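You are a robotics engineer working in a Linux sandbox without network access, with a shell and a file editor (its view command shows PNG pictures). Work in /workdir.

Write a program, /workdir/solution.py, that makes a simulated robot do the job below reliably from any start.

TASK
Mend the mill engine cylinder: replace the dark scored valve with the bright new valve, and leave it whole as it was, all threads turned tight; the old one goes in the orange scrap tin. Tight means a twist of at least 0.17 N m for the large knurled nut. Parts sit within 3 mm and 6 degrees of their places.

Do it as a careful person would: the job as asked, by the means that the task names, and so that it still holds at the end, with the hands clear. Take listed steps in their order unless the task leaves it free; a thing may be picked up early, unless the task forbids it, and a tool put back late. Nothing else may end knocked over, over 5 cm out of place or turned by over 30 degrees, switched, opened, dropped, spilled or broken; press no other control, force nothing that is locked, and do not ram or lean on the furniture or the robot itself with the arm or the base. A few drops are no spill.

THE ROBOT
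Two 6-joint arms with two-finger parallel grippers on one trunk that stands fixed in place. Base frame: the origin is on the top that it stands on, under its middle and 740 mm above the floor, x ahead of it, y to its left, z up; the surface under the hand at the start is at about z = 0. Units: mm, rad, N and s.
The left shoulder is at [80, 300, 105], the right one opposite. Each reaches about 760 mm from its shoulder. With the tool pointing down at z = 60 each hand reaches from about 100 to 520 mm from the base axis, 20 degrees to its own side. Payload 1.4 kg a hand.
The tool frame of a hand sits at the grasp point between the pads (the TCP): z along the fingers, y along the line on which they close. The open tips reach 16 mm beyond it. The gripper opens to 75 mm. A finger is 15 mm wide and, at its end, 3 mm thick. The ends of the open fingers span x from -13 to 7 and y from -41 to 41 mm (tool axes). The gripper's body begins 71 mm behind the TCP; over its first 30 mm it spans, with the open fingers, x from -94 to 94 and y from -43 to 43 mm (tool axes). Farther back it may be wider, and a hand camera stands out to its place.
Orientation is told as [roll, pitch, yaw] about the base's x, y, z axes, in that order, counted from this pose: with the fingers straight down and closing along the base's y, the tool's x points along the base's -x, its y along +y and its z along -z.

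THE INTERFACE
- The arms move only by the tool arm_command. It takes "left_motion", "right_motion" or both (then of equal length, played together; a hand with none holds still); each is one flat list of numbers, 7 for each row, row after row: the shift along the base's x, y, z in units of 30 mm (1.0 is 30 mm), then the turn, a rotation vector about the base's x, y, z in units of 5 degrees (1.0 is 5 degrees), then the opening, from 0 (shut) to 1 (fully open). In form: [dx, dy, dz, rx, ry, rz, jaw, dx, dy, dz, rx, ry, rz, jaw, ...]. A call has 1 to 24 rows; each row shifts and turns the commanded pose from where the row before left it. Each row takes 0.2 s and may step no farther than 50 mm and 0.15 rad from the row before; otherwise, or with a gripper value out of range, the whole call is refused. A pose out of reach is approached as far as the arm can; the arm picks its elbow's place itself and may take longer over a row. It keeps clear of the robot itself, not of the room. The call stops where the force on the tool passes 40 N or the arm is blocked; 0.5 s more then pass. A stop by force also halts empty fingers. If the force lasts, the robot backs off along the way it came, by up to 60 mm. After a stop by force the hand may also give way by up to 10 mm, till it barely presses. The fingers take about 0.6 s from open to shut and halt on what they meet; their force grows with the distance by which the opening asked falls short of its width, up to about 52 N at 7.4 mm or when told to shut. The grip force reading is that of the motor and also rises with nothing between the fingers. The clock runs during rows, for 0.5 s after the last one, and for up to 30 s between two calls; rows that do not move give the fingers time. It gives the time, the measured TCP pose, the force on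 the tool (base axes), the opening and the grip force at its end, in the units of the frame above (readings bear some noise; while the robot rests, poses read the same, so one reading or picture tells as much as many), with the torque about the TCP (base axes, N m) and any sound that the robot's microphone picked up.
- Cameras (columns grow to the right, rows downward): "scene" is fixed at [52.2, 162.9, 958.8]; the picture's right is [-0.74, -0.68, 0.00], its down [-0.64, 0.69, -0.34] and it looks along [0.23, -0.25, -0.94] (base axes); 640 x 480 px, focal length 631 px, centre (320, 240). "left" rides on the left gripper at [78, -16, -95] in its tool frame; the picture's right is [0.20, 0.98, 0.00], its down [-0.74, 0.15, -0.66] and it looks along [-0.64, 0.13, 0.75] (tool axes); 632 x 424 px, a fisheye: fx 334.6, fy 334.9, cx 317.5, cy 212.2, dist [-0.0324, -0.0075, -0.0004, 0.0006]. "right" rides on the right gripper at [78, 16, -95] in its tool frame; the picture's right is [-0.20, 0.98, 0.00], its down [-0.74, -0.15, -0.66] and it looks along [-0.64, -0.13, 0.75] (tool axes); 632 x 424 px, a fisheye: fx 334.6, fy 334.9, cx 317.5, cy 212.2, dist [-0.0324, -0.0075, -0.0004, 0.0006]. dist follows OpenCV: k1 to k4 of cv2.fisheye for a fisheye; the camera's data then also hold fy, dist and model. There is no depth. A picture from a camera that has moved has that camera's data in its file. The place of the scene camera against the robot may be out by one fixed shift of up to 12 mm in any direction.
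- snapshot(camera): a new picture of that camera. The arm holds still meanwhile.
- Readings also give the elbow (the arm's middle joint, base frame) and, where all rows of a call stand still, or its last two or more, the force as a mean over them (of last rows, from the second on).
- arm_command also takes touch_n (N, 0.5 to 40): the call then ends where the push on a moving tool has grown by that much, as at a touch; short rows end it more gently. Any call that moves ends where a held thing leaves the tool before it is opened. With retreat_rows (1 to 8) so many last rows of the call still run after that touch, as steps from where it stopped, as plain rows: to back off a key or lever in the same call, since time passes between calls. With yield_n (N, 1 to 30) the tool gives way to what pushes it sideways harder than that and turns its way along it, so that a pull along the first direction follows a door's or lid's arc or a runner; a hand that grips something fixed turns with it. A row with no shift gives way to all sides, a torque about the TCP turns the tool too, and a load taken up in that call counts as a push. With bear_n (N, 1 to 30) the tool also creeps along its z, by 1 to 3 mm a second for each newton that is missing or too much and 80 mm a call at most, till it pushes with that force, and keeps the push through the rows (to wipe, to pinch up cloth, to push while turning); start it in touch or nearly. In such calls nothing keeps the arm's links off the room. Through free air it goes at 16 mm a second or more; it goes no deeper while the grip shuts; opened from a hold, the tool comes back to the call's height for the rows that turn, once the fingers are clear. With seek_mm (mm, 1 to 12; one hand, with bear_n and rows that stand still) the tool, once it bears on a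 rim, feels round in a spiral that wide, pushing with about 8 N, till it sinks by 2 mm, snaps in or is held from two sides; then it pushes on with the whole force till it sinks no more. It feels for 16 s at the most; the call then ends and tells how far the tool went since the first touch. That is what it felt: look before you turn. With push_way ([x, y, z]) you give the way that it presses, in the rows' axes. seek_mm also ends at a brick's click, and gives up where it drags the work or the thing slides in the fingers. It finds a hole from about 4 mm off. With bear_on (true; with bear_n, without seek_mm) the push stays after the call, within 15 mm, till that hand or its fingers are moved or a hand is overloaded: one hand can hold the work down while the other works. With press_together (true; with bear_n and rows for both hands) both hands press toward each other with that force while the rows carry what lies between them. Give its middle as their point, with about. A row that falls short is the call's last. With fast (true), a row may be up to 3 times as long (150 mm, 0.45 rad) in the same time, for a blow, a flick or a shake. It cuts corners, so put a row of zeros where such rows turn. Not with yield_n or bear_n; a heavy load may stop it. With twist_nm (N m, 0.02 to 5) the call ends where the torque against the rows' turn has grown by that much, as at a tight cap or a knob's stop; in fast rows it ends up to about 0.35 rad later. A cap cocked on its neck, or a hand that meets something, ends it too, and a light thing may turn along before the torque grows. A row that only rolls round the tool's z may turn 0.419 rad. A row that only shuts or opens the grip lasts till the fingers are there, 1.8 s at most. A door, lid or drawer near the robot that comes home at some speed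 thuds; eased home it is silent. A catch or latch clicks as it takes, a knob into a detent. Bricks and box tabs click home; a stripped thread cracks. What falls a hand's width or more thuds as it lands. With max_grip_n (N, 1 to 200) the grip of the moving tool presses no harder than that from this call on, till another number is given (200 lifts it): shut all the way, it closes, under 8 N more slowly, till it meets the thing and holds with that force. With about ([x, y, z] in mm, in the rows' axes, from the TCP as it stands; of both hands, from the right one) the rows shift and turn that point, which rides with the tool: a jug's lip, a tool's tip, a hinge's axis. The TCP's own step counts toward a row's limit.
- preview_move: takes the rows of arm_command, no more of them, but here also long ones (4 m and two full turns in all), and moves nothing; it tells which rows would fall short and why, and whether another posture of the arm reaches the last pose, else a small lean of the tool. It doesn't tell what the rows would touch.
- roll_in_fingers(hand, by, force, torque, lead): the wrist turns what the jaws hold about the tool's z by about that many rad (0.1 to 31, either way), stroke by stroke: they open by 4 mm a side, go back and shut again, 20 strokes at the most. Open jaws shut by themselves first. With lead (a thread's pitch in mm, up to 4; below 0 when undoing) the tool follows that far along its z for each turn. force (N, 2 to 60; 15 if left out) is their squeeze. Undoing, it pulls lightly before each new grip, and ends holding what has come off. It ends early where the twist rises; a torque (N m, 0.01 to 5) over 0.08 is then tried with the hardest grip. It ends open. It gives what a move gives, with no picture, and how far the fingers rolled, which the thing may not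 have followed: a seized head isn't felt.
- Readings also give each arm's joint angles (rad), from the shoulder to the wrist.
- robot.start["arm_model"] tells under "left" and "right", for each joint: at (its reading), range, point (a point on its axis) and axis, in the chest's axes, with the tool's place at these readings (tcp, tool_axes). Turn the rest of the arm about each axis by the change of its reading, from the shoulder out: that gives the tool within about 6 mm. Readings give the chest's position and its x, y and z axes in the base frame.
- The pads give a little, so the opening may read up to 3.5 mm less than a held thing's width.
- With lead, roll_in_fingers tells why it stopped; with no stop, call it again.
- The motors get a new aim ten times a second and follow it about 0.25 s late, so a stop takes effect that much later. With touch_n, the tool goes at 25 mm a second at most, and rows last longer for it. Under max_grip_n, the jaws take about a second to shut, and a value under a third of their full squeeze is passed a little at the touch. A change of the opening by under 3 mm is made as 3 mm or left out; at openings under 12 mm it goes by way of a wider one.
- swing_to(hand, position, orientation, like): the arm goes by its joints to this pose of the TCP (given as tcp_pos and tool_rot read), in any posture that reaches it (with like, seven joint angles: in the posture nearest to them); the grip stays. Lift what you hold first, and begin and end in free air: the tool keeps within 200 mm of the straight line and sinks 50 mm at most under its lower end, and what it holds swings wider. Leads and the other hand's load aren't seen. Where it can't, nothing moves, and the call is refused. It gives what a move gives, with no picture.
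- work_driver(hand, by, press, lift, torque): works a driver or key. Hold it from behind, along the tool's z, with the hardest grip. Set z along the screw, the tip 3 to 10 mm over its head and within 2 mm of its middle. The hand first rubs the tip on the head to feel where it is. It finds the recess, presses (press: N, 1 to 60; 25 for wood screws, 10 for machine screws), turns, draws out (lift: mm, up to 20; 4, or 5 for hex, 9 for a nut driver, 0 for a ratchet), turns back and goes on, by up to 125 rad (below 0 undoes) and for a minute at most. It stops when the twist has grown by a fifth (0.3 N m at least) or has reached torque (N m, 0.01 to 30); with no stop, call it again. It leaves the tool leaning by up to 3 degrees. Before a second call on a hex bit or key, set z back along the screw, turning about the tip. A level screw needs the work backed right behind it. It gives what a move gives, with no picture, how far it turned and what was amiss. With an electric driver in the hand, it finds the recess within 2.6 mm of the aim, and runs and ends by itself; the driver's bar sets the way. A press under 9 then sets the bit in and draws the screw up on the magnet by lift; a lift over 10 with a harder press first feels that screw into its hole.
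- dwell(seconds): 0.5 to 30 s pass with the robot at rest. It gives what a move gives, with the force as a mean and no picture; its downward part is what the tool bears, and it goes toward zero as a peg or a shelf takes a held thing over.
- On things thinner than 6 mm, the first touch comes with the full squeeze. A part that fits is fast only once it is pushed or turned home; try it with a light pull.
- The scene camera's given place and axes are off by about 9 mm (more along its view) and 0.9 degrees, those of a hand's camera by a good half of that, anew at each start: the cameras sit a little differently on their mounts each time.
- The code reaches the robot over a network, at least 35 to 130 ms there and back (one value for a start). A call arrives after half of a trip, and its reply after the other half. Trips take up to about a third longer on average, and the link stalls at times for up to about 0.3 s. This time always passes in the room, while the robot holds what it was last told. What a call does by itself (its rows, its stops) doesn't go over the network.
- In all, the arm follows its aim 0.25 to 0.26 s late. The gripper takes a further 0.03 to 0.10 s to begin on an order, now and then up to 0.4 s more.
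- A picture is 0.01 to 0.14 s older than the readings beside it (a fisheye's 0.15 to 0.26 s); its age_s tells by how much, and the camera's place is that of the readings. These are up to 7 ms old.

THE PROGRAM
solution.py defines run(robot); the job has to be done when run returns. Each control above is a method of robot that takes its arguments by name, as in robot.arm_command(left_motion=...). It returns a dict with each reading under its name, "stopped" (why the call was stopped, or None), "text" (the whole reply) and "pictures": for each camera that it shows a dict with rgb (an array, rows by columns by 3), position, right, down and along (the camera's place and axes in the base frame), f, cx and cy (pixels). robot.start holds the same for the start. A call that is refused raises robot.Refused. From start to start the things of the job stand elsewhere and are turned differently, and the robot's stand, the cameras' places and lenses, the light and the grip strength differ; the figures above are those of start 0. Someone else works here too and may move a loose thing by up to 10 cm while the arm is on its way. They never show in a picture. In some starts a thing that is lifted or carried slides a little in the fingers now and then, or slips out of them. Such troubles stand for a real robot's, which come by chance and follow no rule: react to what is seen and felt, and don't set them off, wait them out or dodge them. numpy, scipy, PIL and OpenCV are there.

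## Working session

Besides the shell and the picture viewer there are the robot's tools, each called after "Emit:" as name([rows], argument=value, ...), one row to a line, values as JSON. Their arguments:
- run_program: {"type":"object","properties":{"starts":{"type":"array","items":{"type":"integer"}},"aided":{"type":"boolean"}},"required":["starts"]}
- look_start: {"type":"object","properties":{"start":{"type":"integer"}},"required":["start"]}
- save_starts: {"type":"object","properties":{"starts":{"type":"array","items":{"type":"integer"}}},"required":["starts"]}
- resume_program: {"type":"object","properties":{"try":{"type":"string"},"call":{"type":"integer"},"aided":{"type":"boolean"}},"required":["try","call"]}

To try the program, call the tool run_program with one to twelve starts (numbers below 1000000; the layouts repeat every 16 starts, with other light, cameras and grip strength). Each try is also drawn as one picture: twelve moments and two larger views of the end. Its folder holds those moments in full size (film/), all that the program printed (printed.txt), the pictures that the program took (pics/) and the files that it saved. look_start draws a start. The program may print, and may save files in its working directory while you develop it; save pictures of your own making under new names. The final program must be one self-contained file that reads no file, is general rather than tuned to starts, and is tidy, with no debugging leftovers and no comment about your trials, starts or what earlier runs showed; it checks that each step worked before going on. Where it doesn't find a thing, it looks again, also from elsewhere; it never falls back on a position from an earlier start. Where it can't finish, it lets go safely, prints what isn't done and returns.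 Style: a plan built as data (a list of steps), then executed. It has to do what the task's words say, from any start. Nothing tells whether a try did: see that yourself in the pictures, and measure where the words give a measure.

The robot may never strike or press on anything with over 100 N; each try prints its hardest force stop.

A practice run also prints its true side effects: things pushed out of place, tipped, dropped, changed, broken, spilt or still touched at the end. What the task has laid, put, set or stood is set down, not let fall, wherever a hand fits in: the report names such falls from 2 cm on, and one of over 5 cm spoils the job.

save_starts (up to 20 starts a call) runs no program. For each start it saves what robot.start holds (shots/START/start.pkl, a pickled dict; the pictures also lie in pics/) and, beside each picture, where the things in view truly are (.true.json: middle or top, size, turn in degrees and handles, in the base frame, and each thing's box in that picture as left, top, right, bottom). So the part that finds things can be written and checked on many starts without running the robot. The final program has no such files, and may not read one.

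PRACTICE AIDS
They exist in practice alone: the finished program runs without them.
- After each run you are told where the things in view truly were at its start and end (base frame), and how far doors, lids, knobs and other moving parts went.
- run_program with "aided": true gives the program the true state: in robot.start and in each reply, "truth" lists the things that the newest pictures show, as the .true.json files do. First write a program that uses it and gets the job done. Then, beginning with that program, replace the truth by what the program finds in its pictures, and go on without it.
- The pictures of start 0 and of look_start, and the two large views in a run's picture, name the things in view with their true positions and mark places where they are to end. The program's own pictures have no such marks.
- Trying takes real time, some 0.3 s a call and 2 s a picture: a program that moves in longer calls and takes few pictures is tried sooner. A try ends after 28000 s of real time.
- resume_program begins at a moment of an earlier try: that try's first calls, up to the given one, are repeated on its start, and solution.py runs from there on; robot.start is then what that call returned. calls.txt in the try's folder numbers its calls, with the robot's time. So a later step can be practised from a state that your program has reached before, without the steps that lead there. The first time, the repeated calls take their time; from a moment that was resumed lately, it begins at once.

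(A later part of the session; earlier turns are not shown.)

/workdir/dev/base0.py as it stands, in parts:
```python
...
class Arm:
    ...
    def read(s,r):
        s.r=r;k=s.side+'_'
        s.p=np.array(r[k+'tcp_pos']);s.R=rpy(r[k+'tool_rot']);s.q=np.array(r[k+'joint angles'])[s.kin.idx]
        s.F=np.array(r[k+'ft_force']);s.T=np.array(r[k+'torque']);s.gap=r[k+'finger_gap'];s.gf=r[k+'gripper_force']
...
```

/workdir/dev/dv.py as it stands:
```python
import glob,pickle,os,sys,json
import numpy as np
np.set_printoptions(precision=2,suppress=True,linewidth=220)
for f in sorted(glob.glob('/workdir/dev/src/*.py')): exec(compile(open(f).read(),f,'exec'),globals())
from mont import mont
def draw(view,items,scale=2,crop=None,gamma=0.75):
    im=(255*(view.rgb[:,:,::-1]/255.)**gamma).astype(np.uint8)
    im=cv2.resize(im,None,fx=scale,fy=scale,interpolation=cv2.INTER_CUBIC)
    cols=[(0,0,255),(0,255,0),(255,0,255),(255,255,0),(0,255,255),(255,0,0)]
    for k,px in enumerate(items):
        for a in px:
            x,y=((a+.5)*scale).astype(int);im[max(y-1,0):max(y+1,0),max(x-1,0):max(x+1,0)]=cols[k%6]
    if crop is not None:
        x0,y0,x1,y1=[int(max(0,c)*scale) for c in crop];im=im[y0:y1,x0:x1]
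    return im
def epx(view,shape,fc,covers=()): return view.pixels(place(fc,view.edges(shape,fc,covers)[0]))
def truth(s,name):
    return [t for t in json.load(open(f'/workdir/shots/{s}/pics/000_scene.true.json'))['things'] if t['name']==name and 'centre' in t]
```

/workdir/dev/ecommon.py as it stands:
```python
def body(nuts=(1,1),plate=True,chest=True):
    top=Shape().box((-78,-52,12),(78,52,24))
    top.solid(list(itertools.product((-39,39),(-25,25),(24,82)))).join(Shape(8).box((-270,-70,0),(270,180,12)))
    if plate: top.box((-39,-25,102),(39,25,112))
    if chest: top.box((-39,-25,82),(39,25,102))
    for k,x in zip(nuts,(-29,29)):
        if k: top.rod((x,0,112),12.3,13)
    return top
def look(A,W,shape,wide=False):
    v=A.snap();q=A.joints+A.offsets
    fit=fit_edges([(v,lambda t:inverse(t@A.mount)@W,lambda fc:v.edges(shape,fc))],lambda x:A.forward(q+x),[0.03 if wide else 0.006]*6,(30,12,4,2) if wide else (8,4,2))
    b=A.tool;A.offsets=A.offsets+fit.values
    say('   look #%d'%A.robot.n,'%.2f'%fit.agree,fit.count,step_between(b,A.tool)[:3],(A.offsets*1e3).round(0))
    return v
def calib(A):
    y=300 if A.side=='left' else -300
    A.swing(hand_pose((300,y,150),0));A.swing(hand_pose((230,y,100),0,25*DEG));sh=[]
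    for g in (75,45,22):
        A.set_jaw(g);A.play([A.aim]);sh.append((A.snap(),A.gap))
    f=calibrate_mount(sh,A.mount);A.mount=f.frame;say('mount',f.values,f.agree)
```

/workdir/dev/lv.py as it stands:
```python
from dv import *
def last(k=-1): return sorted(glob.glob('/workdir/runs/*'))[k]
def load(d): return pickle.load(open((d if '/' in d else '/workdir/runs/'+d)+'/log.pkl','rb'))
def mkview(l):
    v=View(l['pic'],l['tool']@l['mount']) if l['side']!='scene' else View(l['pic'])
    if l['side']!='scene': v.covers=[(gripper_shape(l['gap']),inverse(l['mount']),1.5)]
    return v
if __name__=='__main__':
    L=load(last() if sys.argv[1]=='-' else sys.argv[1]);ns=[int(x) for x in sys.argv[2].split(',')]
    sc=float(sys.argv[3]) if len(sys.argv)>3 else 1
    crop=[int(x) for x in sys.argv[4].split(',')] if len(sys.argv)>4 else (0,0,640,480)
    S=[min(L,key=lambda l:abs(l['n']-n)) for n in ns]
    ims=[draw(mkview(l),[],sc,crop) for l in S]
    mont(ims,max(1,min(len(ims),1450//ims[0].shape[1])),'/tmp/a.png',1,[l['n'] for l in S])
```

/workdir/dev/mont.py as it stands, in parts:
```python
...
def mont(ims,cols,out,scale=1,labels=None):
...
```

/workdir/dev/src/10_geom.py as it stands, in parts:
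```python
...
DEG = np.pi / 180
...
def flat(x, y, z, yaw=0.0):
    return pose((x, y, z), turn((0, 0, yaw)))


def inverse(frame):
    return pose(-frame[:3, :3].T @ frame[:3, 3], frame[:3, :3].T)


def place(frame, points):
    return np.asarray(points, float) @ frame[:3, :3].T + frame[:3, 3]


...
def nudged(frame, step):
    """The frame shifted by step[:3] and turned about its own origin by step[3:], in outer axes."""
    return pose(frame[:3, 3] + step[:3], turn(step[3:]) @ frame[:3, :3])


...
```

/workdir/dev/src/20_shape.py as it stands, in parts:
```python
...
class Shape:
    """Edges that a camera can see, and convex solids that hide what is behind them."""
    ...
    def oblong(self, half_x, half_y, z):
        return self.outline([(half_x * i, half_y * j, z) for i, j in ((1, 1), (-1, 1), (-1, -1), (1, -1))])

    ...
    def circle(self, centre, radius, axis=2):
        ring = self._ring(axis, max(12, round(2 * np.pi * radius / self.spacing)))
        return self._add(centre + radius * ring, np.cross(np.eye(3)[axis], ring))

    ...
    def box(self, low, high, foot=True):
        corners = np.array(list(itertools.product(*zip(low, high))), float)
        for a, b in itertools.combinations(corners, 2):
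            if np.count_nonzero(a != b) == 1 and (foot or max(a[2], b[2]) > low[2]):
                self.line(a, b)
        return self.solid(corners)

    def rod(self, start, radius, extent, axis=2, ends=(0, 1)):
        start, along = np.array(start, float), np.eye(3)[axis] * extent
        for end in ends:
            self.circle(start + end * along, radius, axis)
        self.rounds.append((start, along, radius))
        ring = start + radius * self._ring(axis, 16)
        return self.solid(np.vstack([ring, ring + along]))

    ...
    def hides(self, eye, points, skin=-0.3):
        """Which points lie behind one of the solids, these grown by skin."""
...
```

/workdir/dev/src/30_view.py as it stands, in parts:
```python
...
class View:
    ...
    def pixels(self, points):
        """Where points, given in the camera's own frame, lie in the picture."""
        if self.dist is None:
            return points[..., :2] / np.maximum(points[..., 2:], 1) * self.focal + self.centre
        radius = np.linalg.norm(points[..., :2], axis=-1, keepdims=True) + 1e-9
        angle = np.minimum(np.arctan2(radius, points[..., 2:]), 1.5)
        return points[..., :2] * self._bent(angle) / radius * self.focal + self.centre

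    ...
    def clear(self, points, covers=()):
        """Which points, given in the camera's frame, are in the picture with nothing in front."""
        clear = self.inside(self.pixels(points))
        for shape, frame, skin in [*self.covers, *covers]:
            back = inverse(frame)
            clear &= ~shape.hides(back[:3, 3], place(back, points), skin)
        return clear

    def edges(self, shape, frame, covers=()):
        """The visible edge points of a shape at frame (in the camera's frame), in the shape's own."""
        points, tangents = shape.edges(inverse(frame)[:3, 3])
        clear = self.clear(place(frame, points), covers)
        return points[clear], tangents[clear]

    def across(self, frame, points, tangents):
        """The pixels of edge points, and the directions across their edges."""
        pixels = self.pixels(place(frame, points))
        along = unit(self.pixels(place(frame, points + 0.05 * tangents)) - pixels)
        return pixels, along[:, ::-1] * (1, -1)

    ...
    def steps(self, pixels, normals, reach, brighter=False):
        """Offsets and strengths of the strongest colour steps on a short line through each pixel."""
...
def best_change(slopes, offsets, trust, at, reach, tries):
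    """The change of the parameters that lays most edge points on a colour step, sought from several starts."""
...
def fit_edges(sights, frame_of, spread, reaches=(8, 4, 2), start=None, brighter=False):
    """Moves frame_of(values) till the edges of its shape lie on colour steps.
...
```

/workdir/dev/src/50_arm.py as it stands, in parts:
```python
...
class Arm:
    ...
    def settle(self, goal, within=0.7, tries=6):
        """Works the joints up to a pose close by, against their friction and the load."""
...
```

View /tmp/b.png

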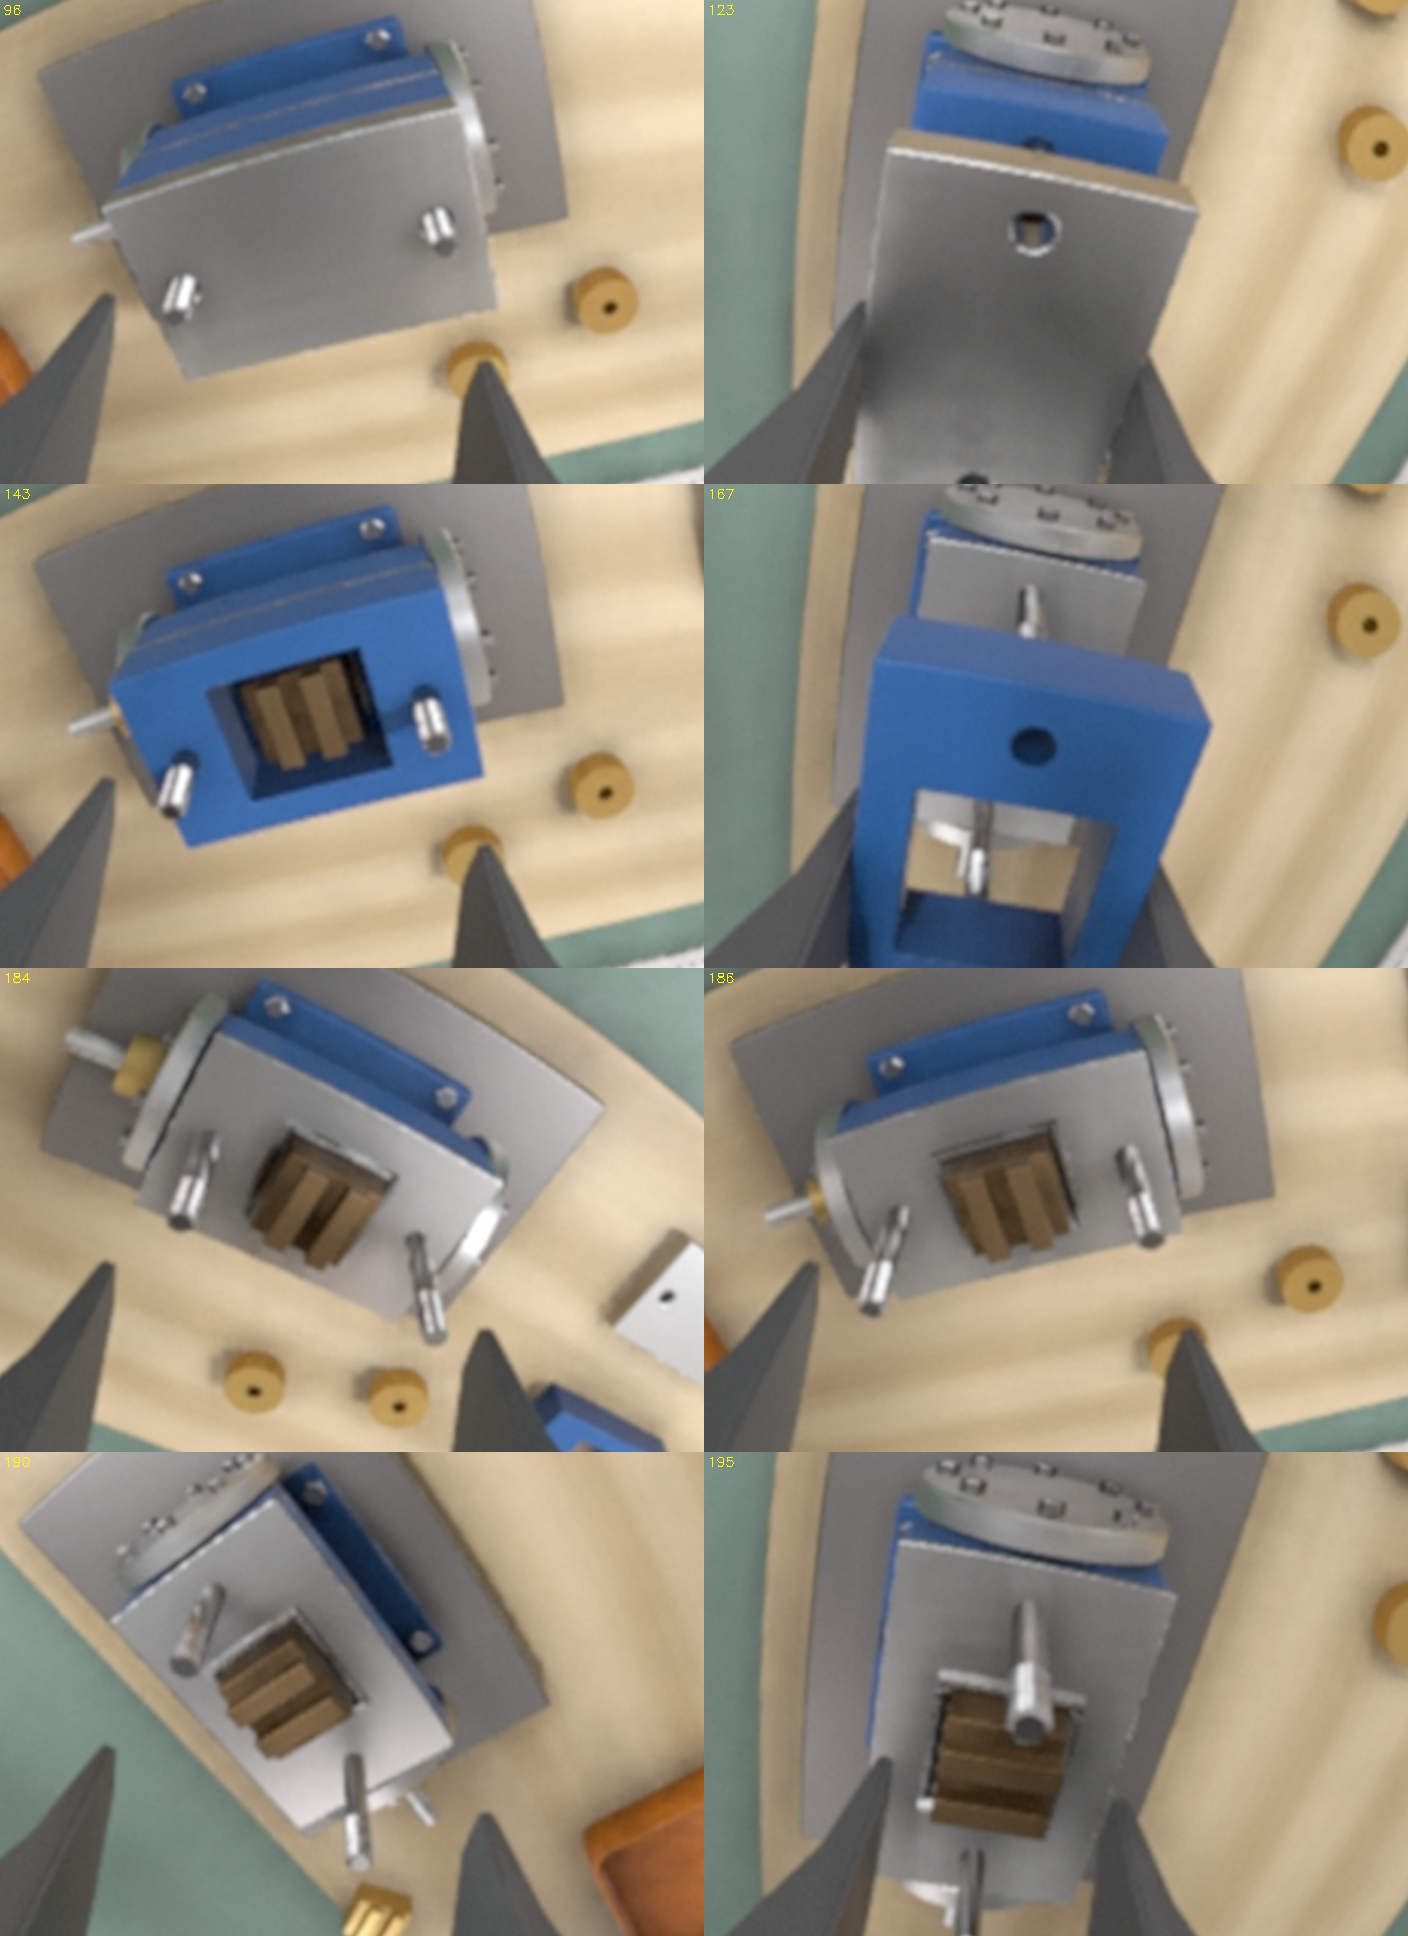

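View /tmp/a.png

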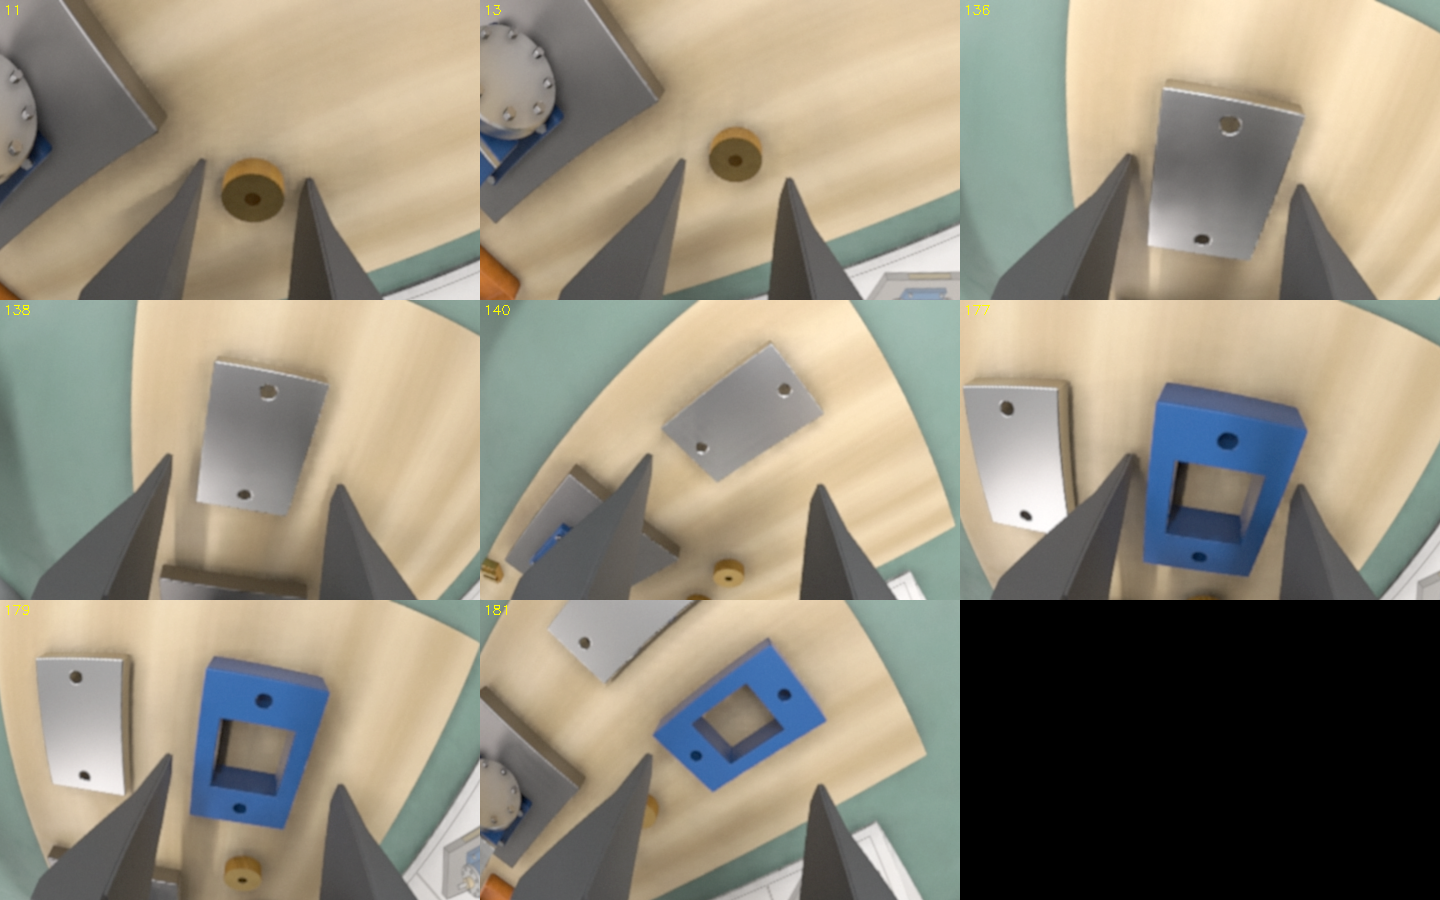

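```bash
cd /workdir/dev
cat > geo1.py <<'EOF'
from lv import *
exec(open('ecommon.py').read())
L=load('009_start2');W=flat(290,75,0,-np.pi/2);V={}
def base(n):
    s=body((0,0),n<105,n<150)
    if n>150: s.oblong(39,25,82)
    return s
for l in L:
    n=l['n']
    if n in (96,98,101,143,145,149,184,186,188,190,193,195):
        v=mkview(l);sh=base(n);T=l['tool'];M=l['mount']
        f=fit_edges([(v,lambda t:inverse(t@M)@W,lambda fc:v.edges(sh,fc))],lambda x:nudged(T,x),[3]*3+[1*DEG]*3,(12,6,3,2))
        v.frame=f.frame@M;V[n]=v;print(n,f.values[:3],round(f.agree,2),end='; ')
print()
def feat(name,make,p0,sig,ns,reach=(5,3,2,2)):
    p=np.array(p0,float)
    for r in reach:
        J=[];O=[];S=[]
        sh=make(p)
        for n in ns:
            v=V[n];fc=inverse(v.frame)@W;eye=inverse(fc)[:3,3]
            def allpts(s):
                s2=Shape(s.spacing);s2.points,s2.tangents,s2.rounds=s.points,s.tangents,s.rounds;return s2.edges(eye)
            P,T=allpts(sh);ok=~sh.hides(eye,P)&v.clear(place(fc,P),[(base(n),fc,-0.6)])
            if ok.sum()<2: continue
            px,nr=v.across(fc,P[ok],T[ok]);sl=[]
            for k in range(len(p)):
                q=p.copy();q[k]+=1e-5*sig[k];Q=allpts(make(q))[0]
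                sl.append(((v.pixels(place(fc,Q[ok]))-px)*nr).sum(1)/1e-5 if len(Q)==len(P) else np.zeros(len(px)))
            o,s=v.steps(px,nr,r);J.append(np.array(sl).T);O.append(o);S.append(s)
        ch,inf,ag=best_change(np.vstack(J),np.vstack(O),np.clip((np.vstack(S)-.03)/.17,0,1),(p-p0)/sig,r,40 if r>3 else 1);p=p+ch*sig
    print(name,p,round(ag,2));return make(p)
bare=(184,186,188,190,193,195);allv=list(V);ch=(143,145,149)
F=[feat('feet',lambda p:Shape(2).box((-p[0],-p[1],24),(p[0],p[1],p[2])),[33.1,37.1,29.1],[3,3,2],allv,(8,5,3,2)),
feat('cover-',lambda p:Shape(2).rod((-p[0],0,p[1]),p[2],p[3],0),[47.1,54,26.1,6.1],[2,2,2,1],allv,(8,5,3,2)),
feat('cover+',lambda p:Shape(2).rod((p[0]-p[3],0,p[1]),p[2],p[3],0),[47.1,54,26.1,6.1],[2,2,2,1],allv,(8,5,3,2)),
feat('face',lambda p:Shape(2).oblong(p[0],p[1],p[2]),[39.1,25.1,82],[1,1,1],bare),
feat('studs',lambda p:Shape(1.5).rod((p[0],0,82),p[1],p[2]-82).rod((-p[0],0,82),p[1],p[2]-82),[29,2.8,123],[.5,.5,1],bare),
feat('rim',lambda p:Shape(2).box((-p[0],-p[1],82),(p[0],p[1],p[2])),[15.1,14.1,84.5],[1.5,1.5,1],bare),
feat('window',lambda p:Shape(2).oblong(p[0],p[1],102),[17.1,15.6],[2,2],ch),
feat('chole',lambda p:Shape(1).circle(np.array((29,0,102)),p[0]).circle(np.array((-29,0,102)),p[0]),[3.7],[.5],ch),
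feat('valve',lambda p:Shape(1.5).box((-12,-11,82),(12,11,p[0]),False).box((p[1],-p[4],p[0]),(p[2],p[4],p[3])).box((-p[2],-p[4],p[0]),(-p[1],p[4],p[3])),[93.1,3.1,7.6,99.1,11.1],[1.5,1,1,.5,.5],bare)]
ims=[]
for n in (184,190,195,143):
    v=V[n];fc=inverse(v.frame)@W;ims.append(draw(v,[epx(v,s,fc,[(base(n),fc,-.6)]) for s in (F[:5]+F[5:6]+F[8:] if n>150 else F[:3]+F[6:8])],3,(200,10,440,210)))
mont(ims,2,'/tmp/a.png')
EOF
python3 geo1.py
```

```text
96 [ 1.96 -1.87 -0.2 ] 0.62; 98 [ 0.22 -0.54 -0.06] 0.61; 101 [1.16 0.16 1.2 ] 0.59; 143 [ 1.19 -0.27  0.77] 0.58; 145 [-0.57 -0.34  0.8 ] 0.62; 149 [ 0.12  0.76 -0.07] 0.57; 184 [ 2.05 -1.19 -0.55] 0.65; 186 [ 1.64 -1.39 -1.12] 0.64; 188 [-0.57 -1.61 -1.85] 0.71; 190 [-0.76 -0.87 -1.06] 0.6; 193 [-1.44 -2.72 -1.22] 0.68; 195 [-0.49 -1.93 -0.44] 0.66; 
feet [35.63 30.75 27.98] 0.56
cover- [46.7  56.5  25.62  6.26] 0.48
cover+ [46.89 55.82 25.09  7.61] 0.55
face [39.01 25.08 82.  ] 0.75
studs [ 29.12   2.66 122.4 ] 0.51
rim [14.76 12.69 87.85] 0.45
window [17.83 16.21] 0.47
chole [2.78] 0.4
valve [93.66  2.31  8.02 99.09 10.8 ] 0.54
```

View /tmp/a.png

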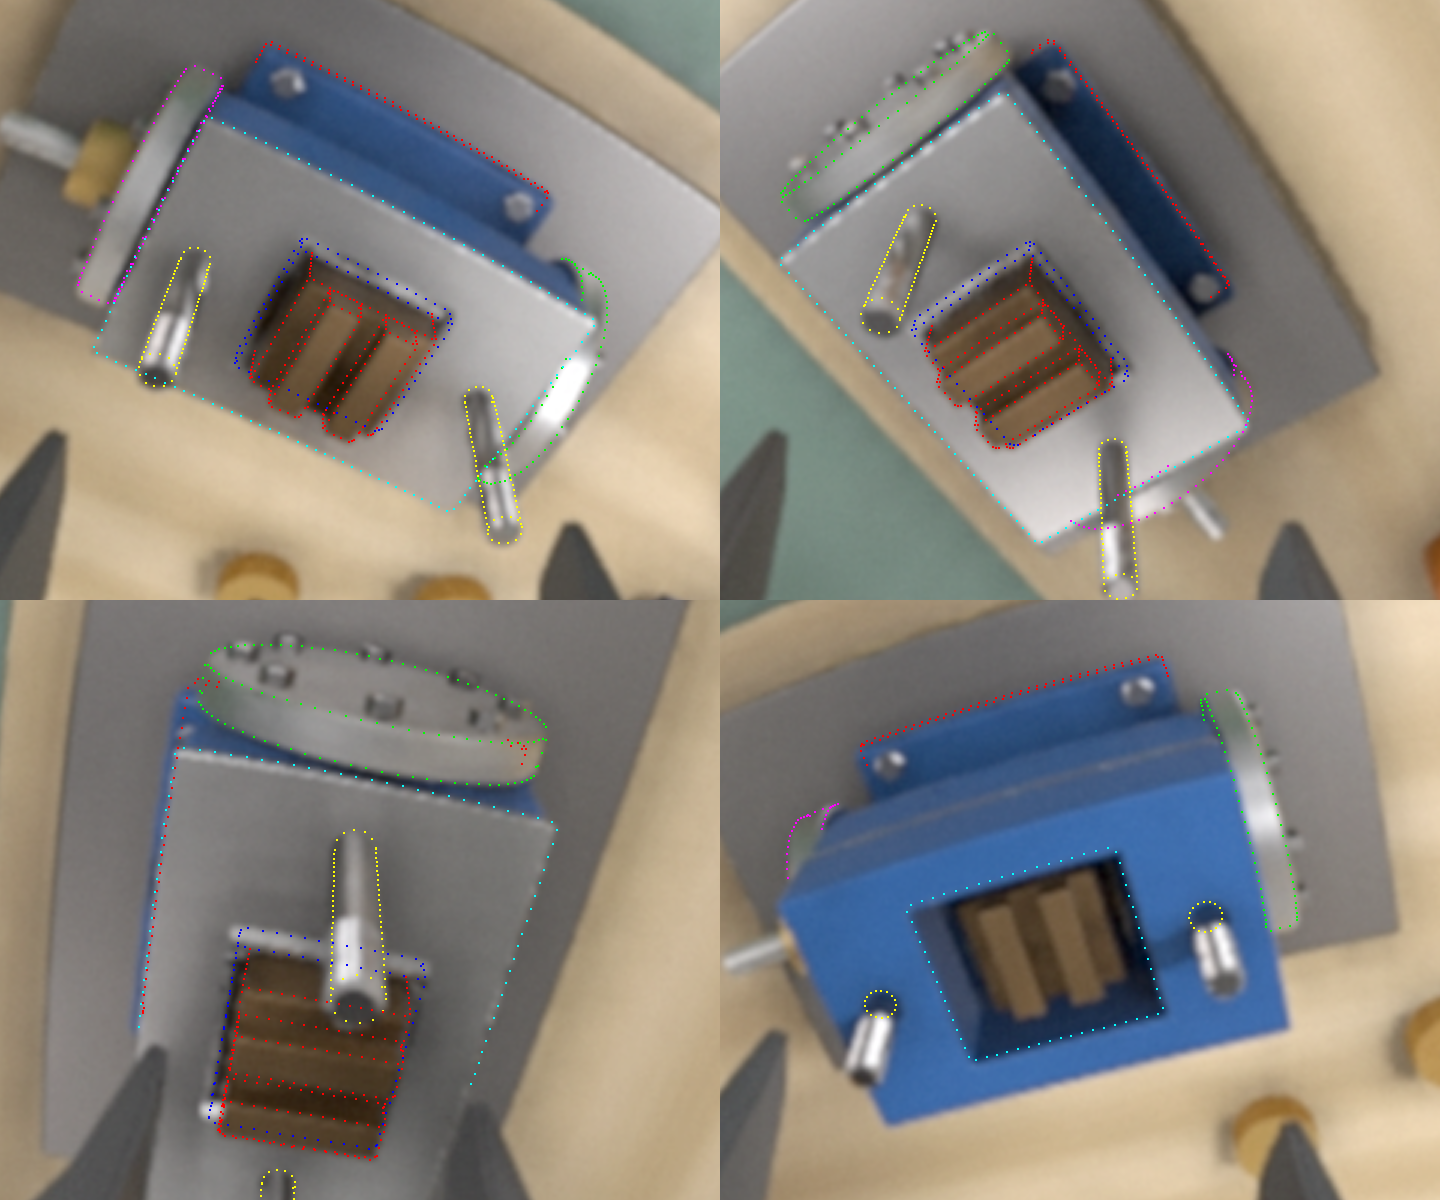

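```bash
cd /workdir; ls dev dev/src runs; cat dev/src/10_geom.py dev/src/20_shape.py
```

```text
dev:
base0.py
dbg.py
dv.py
e1.py
e2.py
e3.py
e4.py
e5.py
e6.py
ecommon.py
fingba.py
fingfit.py
geo1.py
kin.py
lg.sh
lv.py
mk.sh
mont.py
src
state.py
t1.py
t2.py
t3.py

dev/src:
10_geom.py
20_shape.py
30_view.py
40_calib.py
50_arm.py

runs:
003_start0
004_start1
005_start1
005_start10
005_start15
006_start2
007_start2
008_start1
008_start2
009_start2
import itertools

import cv2
import numpy as np
from scipy.spatial import ConvexHull
from scipy.spatial.transform import Rotation

# ---------------------------------------------------------------- geometry

DOWN = np.diag([-1.0, 1.0, -1.0])
UP = np.array([0.0, 0.0, 1.0])
DEG = np.pi / 180


def turn(vector):
    return cv2.Rodrigues(np.asarray(vector, float))[0]


def turn_vector(matrix):
    return Rotation.from_matrix(matrix[:3, :3]).as_rotvec()


def pose(position=(0, 0, 0), axes=None):
    out = np.eye(4)
    out[:3, 3] = position
    if axes is not None:
        out[:3, :3] = axes
    return out


def flat(x, y, z, yaw=0.0):
    return pose((x, y, z), turn((0, 0, yaw)))


def inverse(frame):
    return pose(-frame[:3, :3].T @ frame[:3, 3], frame[:3, :3].T)


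def place(frame, points):
    return np.asarray(points, float) @ frame[:3, :3].T + frame[:3, 3]


def shifted(frame, by):
    return pose(frame[:3, 3] + by, frame[:3, :3])


def nudged(frame, step):
    """The frame shifted by step[:3] and turned about its own origin by step[3:], in outer axes."""
    return pose(frame[:3, 3] + step[:3], turn(step[3:]) @ frame[:3, :3])


def step_between(start, end):
    return np.r_[end[:3, 3] - start[:3, 3], turn_vector(end[:3, :3] @ start[:3, :3].T)]


def yaw_of(frame):
    return np.arctan2(frame[1, 0], frame[0, 0])


def wrapped(angle, period=2 * np.pi):
    return (angle + period / 2) % period - period / 2


def unit(vector):
    return vector / (np.linalg.norm(vector, axis=-1, keepdims=True) + 1e-12)


def length(vector):
    return float(np.linalg.norm(vector))


# ---------------------------------------------------------------- shapes


class Shape:
    """Edges that a camera can see, and convex solids that hide what is behind them."""

    def __init__(self, spacing=3.0):
        self.spacing = spacing
        self.points, self.tangents = np.zeros((0, 3)), np.zeros((0, 3))
        self.solids, self.rounds = [], []

    def _add(self, points, tangents):
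        self.points = np.vstack([self.points, points])
        self.tangents = np.vstack([self.tangents, np.broadcast_to(tangents, points.shape)])
        return self

    def line(self, a, b):
        a, b = np.array(a, float), np.array(b, float)
        count = max(1, round(length(b - a) / self.spacing))
        return self._add(a + np.outer((np.arange(count) + 0.5) / count, b - a), unit(b - a))

    def outline(self, corners):
        for a, b in zip(corners, np.roll(corners, -1, axis=0)):
            self.line(a, b)
        return self

    def oblong(self, half_x, half_y, z):
        return self.outline([(half_x * i, half_y * j, z) for i, j in ((1, 1), (-1, 1), (-1, -1), (1, -1))])

    @staticmethod
    def _ring(axis, count):
        u, v = np.eye(3)[(axis + 1) % 3], np.eye(3)[(axis + 2) % 3]
        angle = (np.arange(count) + 0.5) * 2 * np.pi / count
        return np.outer(np.cos(angle), u) + np.outer(np.sin(angle), v)

    def circle(self, centre, radius, axis=2):
        ring = self._ring(axis, max(12, round(2 * np.pi * radius / self.spacing)))
        return self._add(centre + radius * ring, np.cross(np.eye(3)[axis], ring))

    def solid(self, corners):
        planes = ConvexHull(corners).equations
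        self.solids.append(np.unique(planes.round(5), axis=0))
        return self

    def box(self, low, high, foot=True):
        corners = np.array(list(itertools.product(*zip(low, high))), float)
        for a, b in itertools.combinations(corners, 2):
            if np.count_nonzero(a != b) == 1 and (foot or max(a[2], b[2]) > low[2]):
                self.line(a, b)
        return self.solid(corners)

    def rod(self, start, radius, extent, axis=2, ends=(0, 1)):
        start, along = np.array(start, float), np.eye(3)[axis] * extent
        for end in ends:
            self.circle(start + end * along, radius, axis)
        self.rounds.append((start, along, radius))
        ring = start + radius * self._ring(axis, 16)
        return self.solid(np.vstack([ring, ring + along]))

    def join(self, other, frame=np.eye(4)):
        axes = frame[:3, :3]
        self._add(place(frame, other.points), other.tangents @ axes.T)
        for planes in other.solids:
            normals = planes[:, :3] @ axes.T
            self.solids.append(np.c_[normals, planes[:, 3] - normals @ frame[:3, 3]])
        self.rounds += [(place(frame, start), axes @ along, radius) for start, along, radius in other.rounds]
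        return self

    def hides(self, eye, points, skin=-0.3):
        """Which points lie behind one of the solids, these grown by skin."""
        hidden = np.zeros(len(points), bool)
        for planes in self.solids:
            at_eye = planes[:, :3] @ eye + planes[:, 3] - skin
            rate = (points - eye) @ planes[:, :3].T
            rate[np.abs(rate) < 1e-9] = 1e-9
            crossing = -at_eye / rate
            enter = np.where(rate < 0, crossing, 0).max(axis=1)
            leave = np.where(rate > 0, crossing, 1).min(axis=1)
            hidden |= np.maximum(enter, 0) < np.minimum(leave, 1)
        return hidden

    def edges(self, eye):
        """The edge points seen from eye, with their directions."""
        points, tangents = [self.points], [self.tangents]
        for start, along, radius in self.rounds:
            axis = unit(along)
            to_eye = eye - start - axis * (axis @ (eye - start))
            if length(to_eye) > 1.2 * radius:
                near, count = radius / length(to_eye), max(1, round(length(along) / self.spacing))
                for side in (-1, 1):
                    rim = near * unit(to_eye) + side * np.sqrt(1 - near ** 2) * np.cross(axis, unit(to_eye))
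                    points.append(start + radius * rim + np.outer((np.arange(count) + 0.5) / count, along))
                    tangents.append(np.tile(axis, (count, 1)))
        points, tangents = np.vstack(points), np.vstack(tangents)
        seen = ~self.hides(eye, points) & (np.abs((unit(points - eye) * tangents).sum(axis=1)) < 0.97)
        return points[seen], tangents[seen]


FINGER_TIP = 15.5
FINGER = np.array([[6.1, 3.07, 14.26], [5.8, 0.5, 15.5], [-6.6, -0.46, 14.5], [6.15, 7.49, -11.0],
                   [6.05, 24.0, -50.5], [-75.15, 3.98, -61.0]])
FINGER_EDGES = ((0, 3, 8, 0.1, 0.9), (3, 4, 14, 0.07, 0.9), (5, 2, 18, 0.3, 0.95), (2, 1, 3, 0.2, 0.7),
                (1, 0, 1, 0.5, 0.5))


def gripper_shape(gap):
    shape = Shape()
    tip = [(6.2, 0, 16), (6.2, 3, 16), (-6.6, 0, 16), (-6.6, 3, 16)]
    knee = [(6.2, 0.8, -11), (6.2, 7.5, -11), (-30, 0.8, -11), (-30, 7.5, -11)]
    root = [(6.2, 2.5, -62), (6.2, 24, -50), (6.2, 24, -62), (-76, 3, -62), (-76, 24, -62)]
    for side in (-1, 1):
        for corners in (tip + knee, knee + root):
            shape.solid((np.array(corners) + (0, gap / 2, 0)) * (1, side, 1))
    return shape.solid(list(itertools.product((-94, 7), (-62, 62), (-100, -61))))
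```

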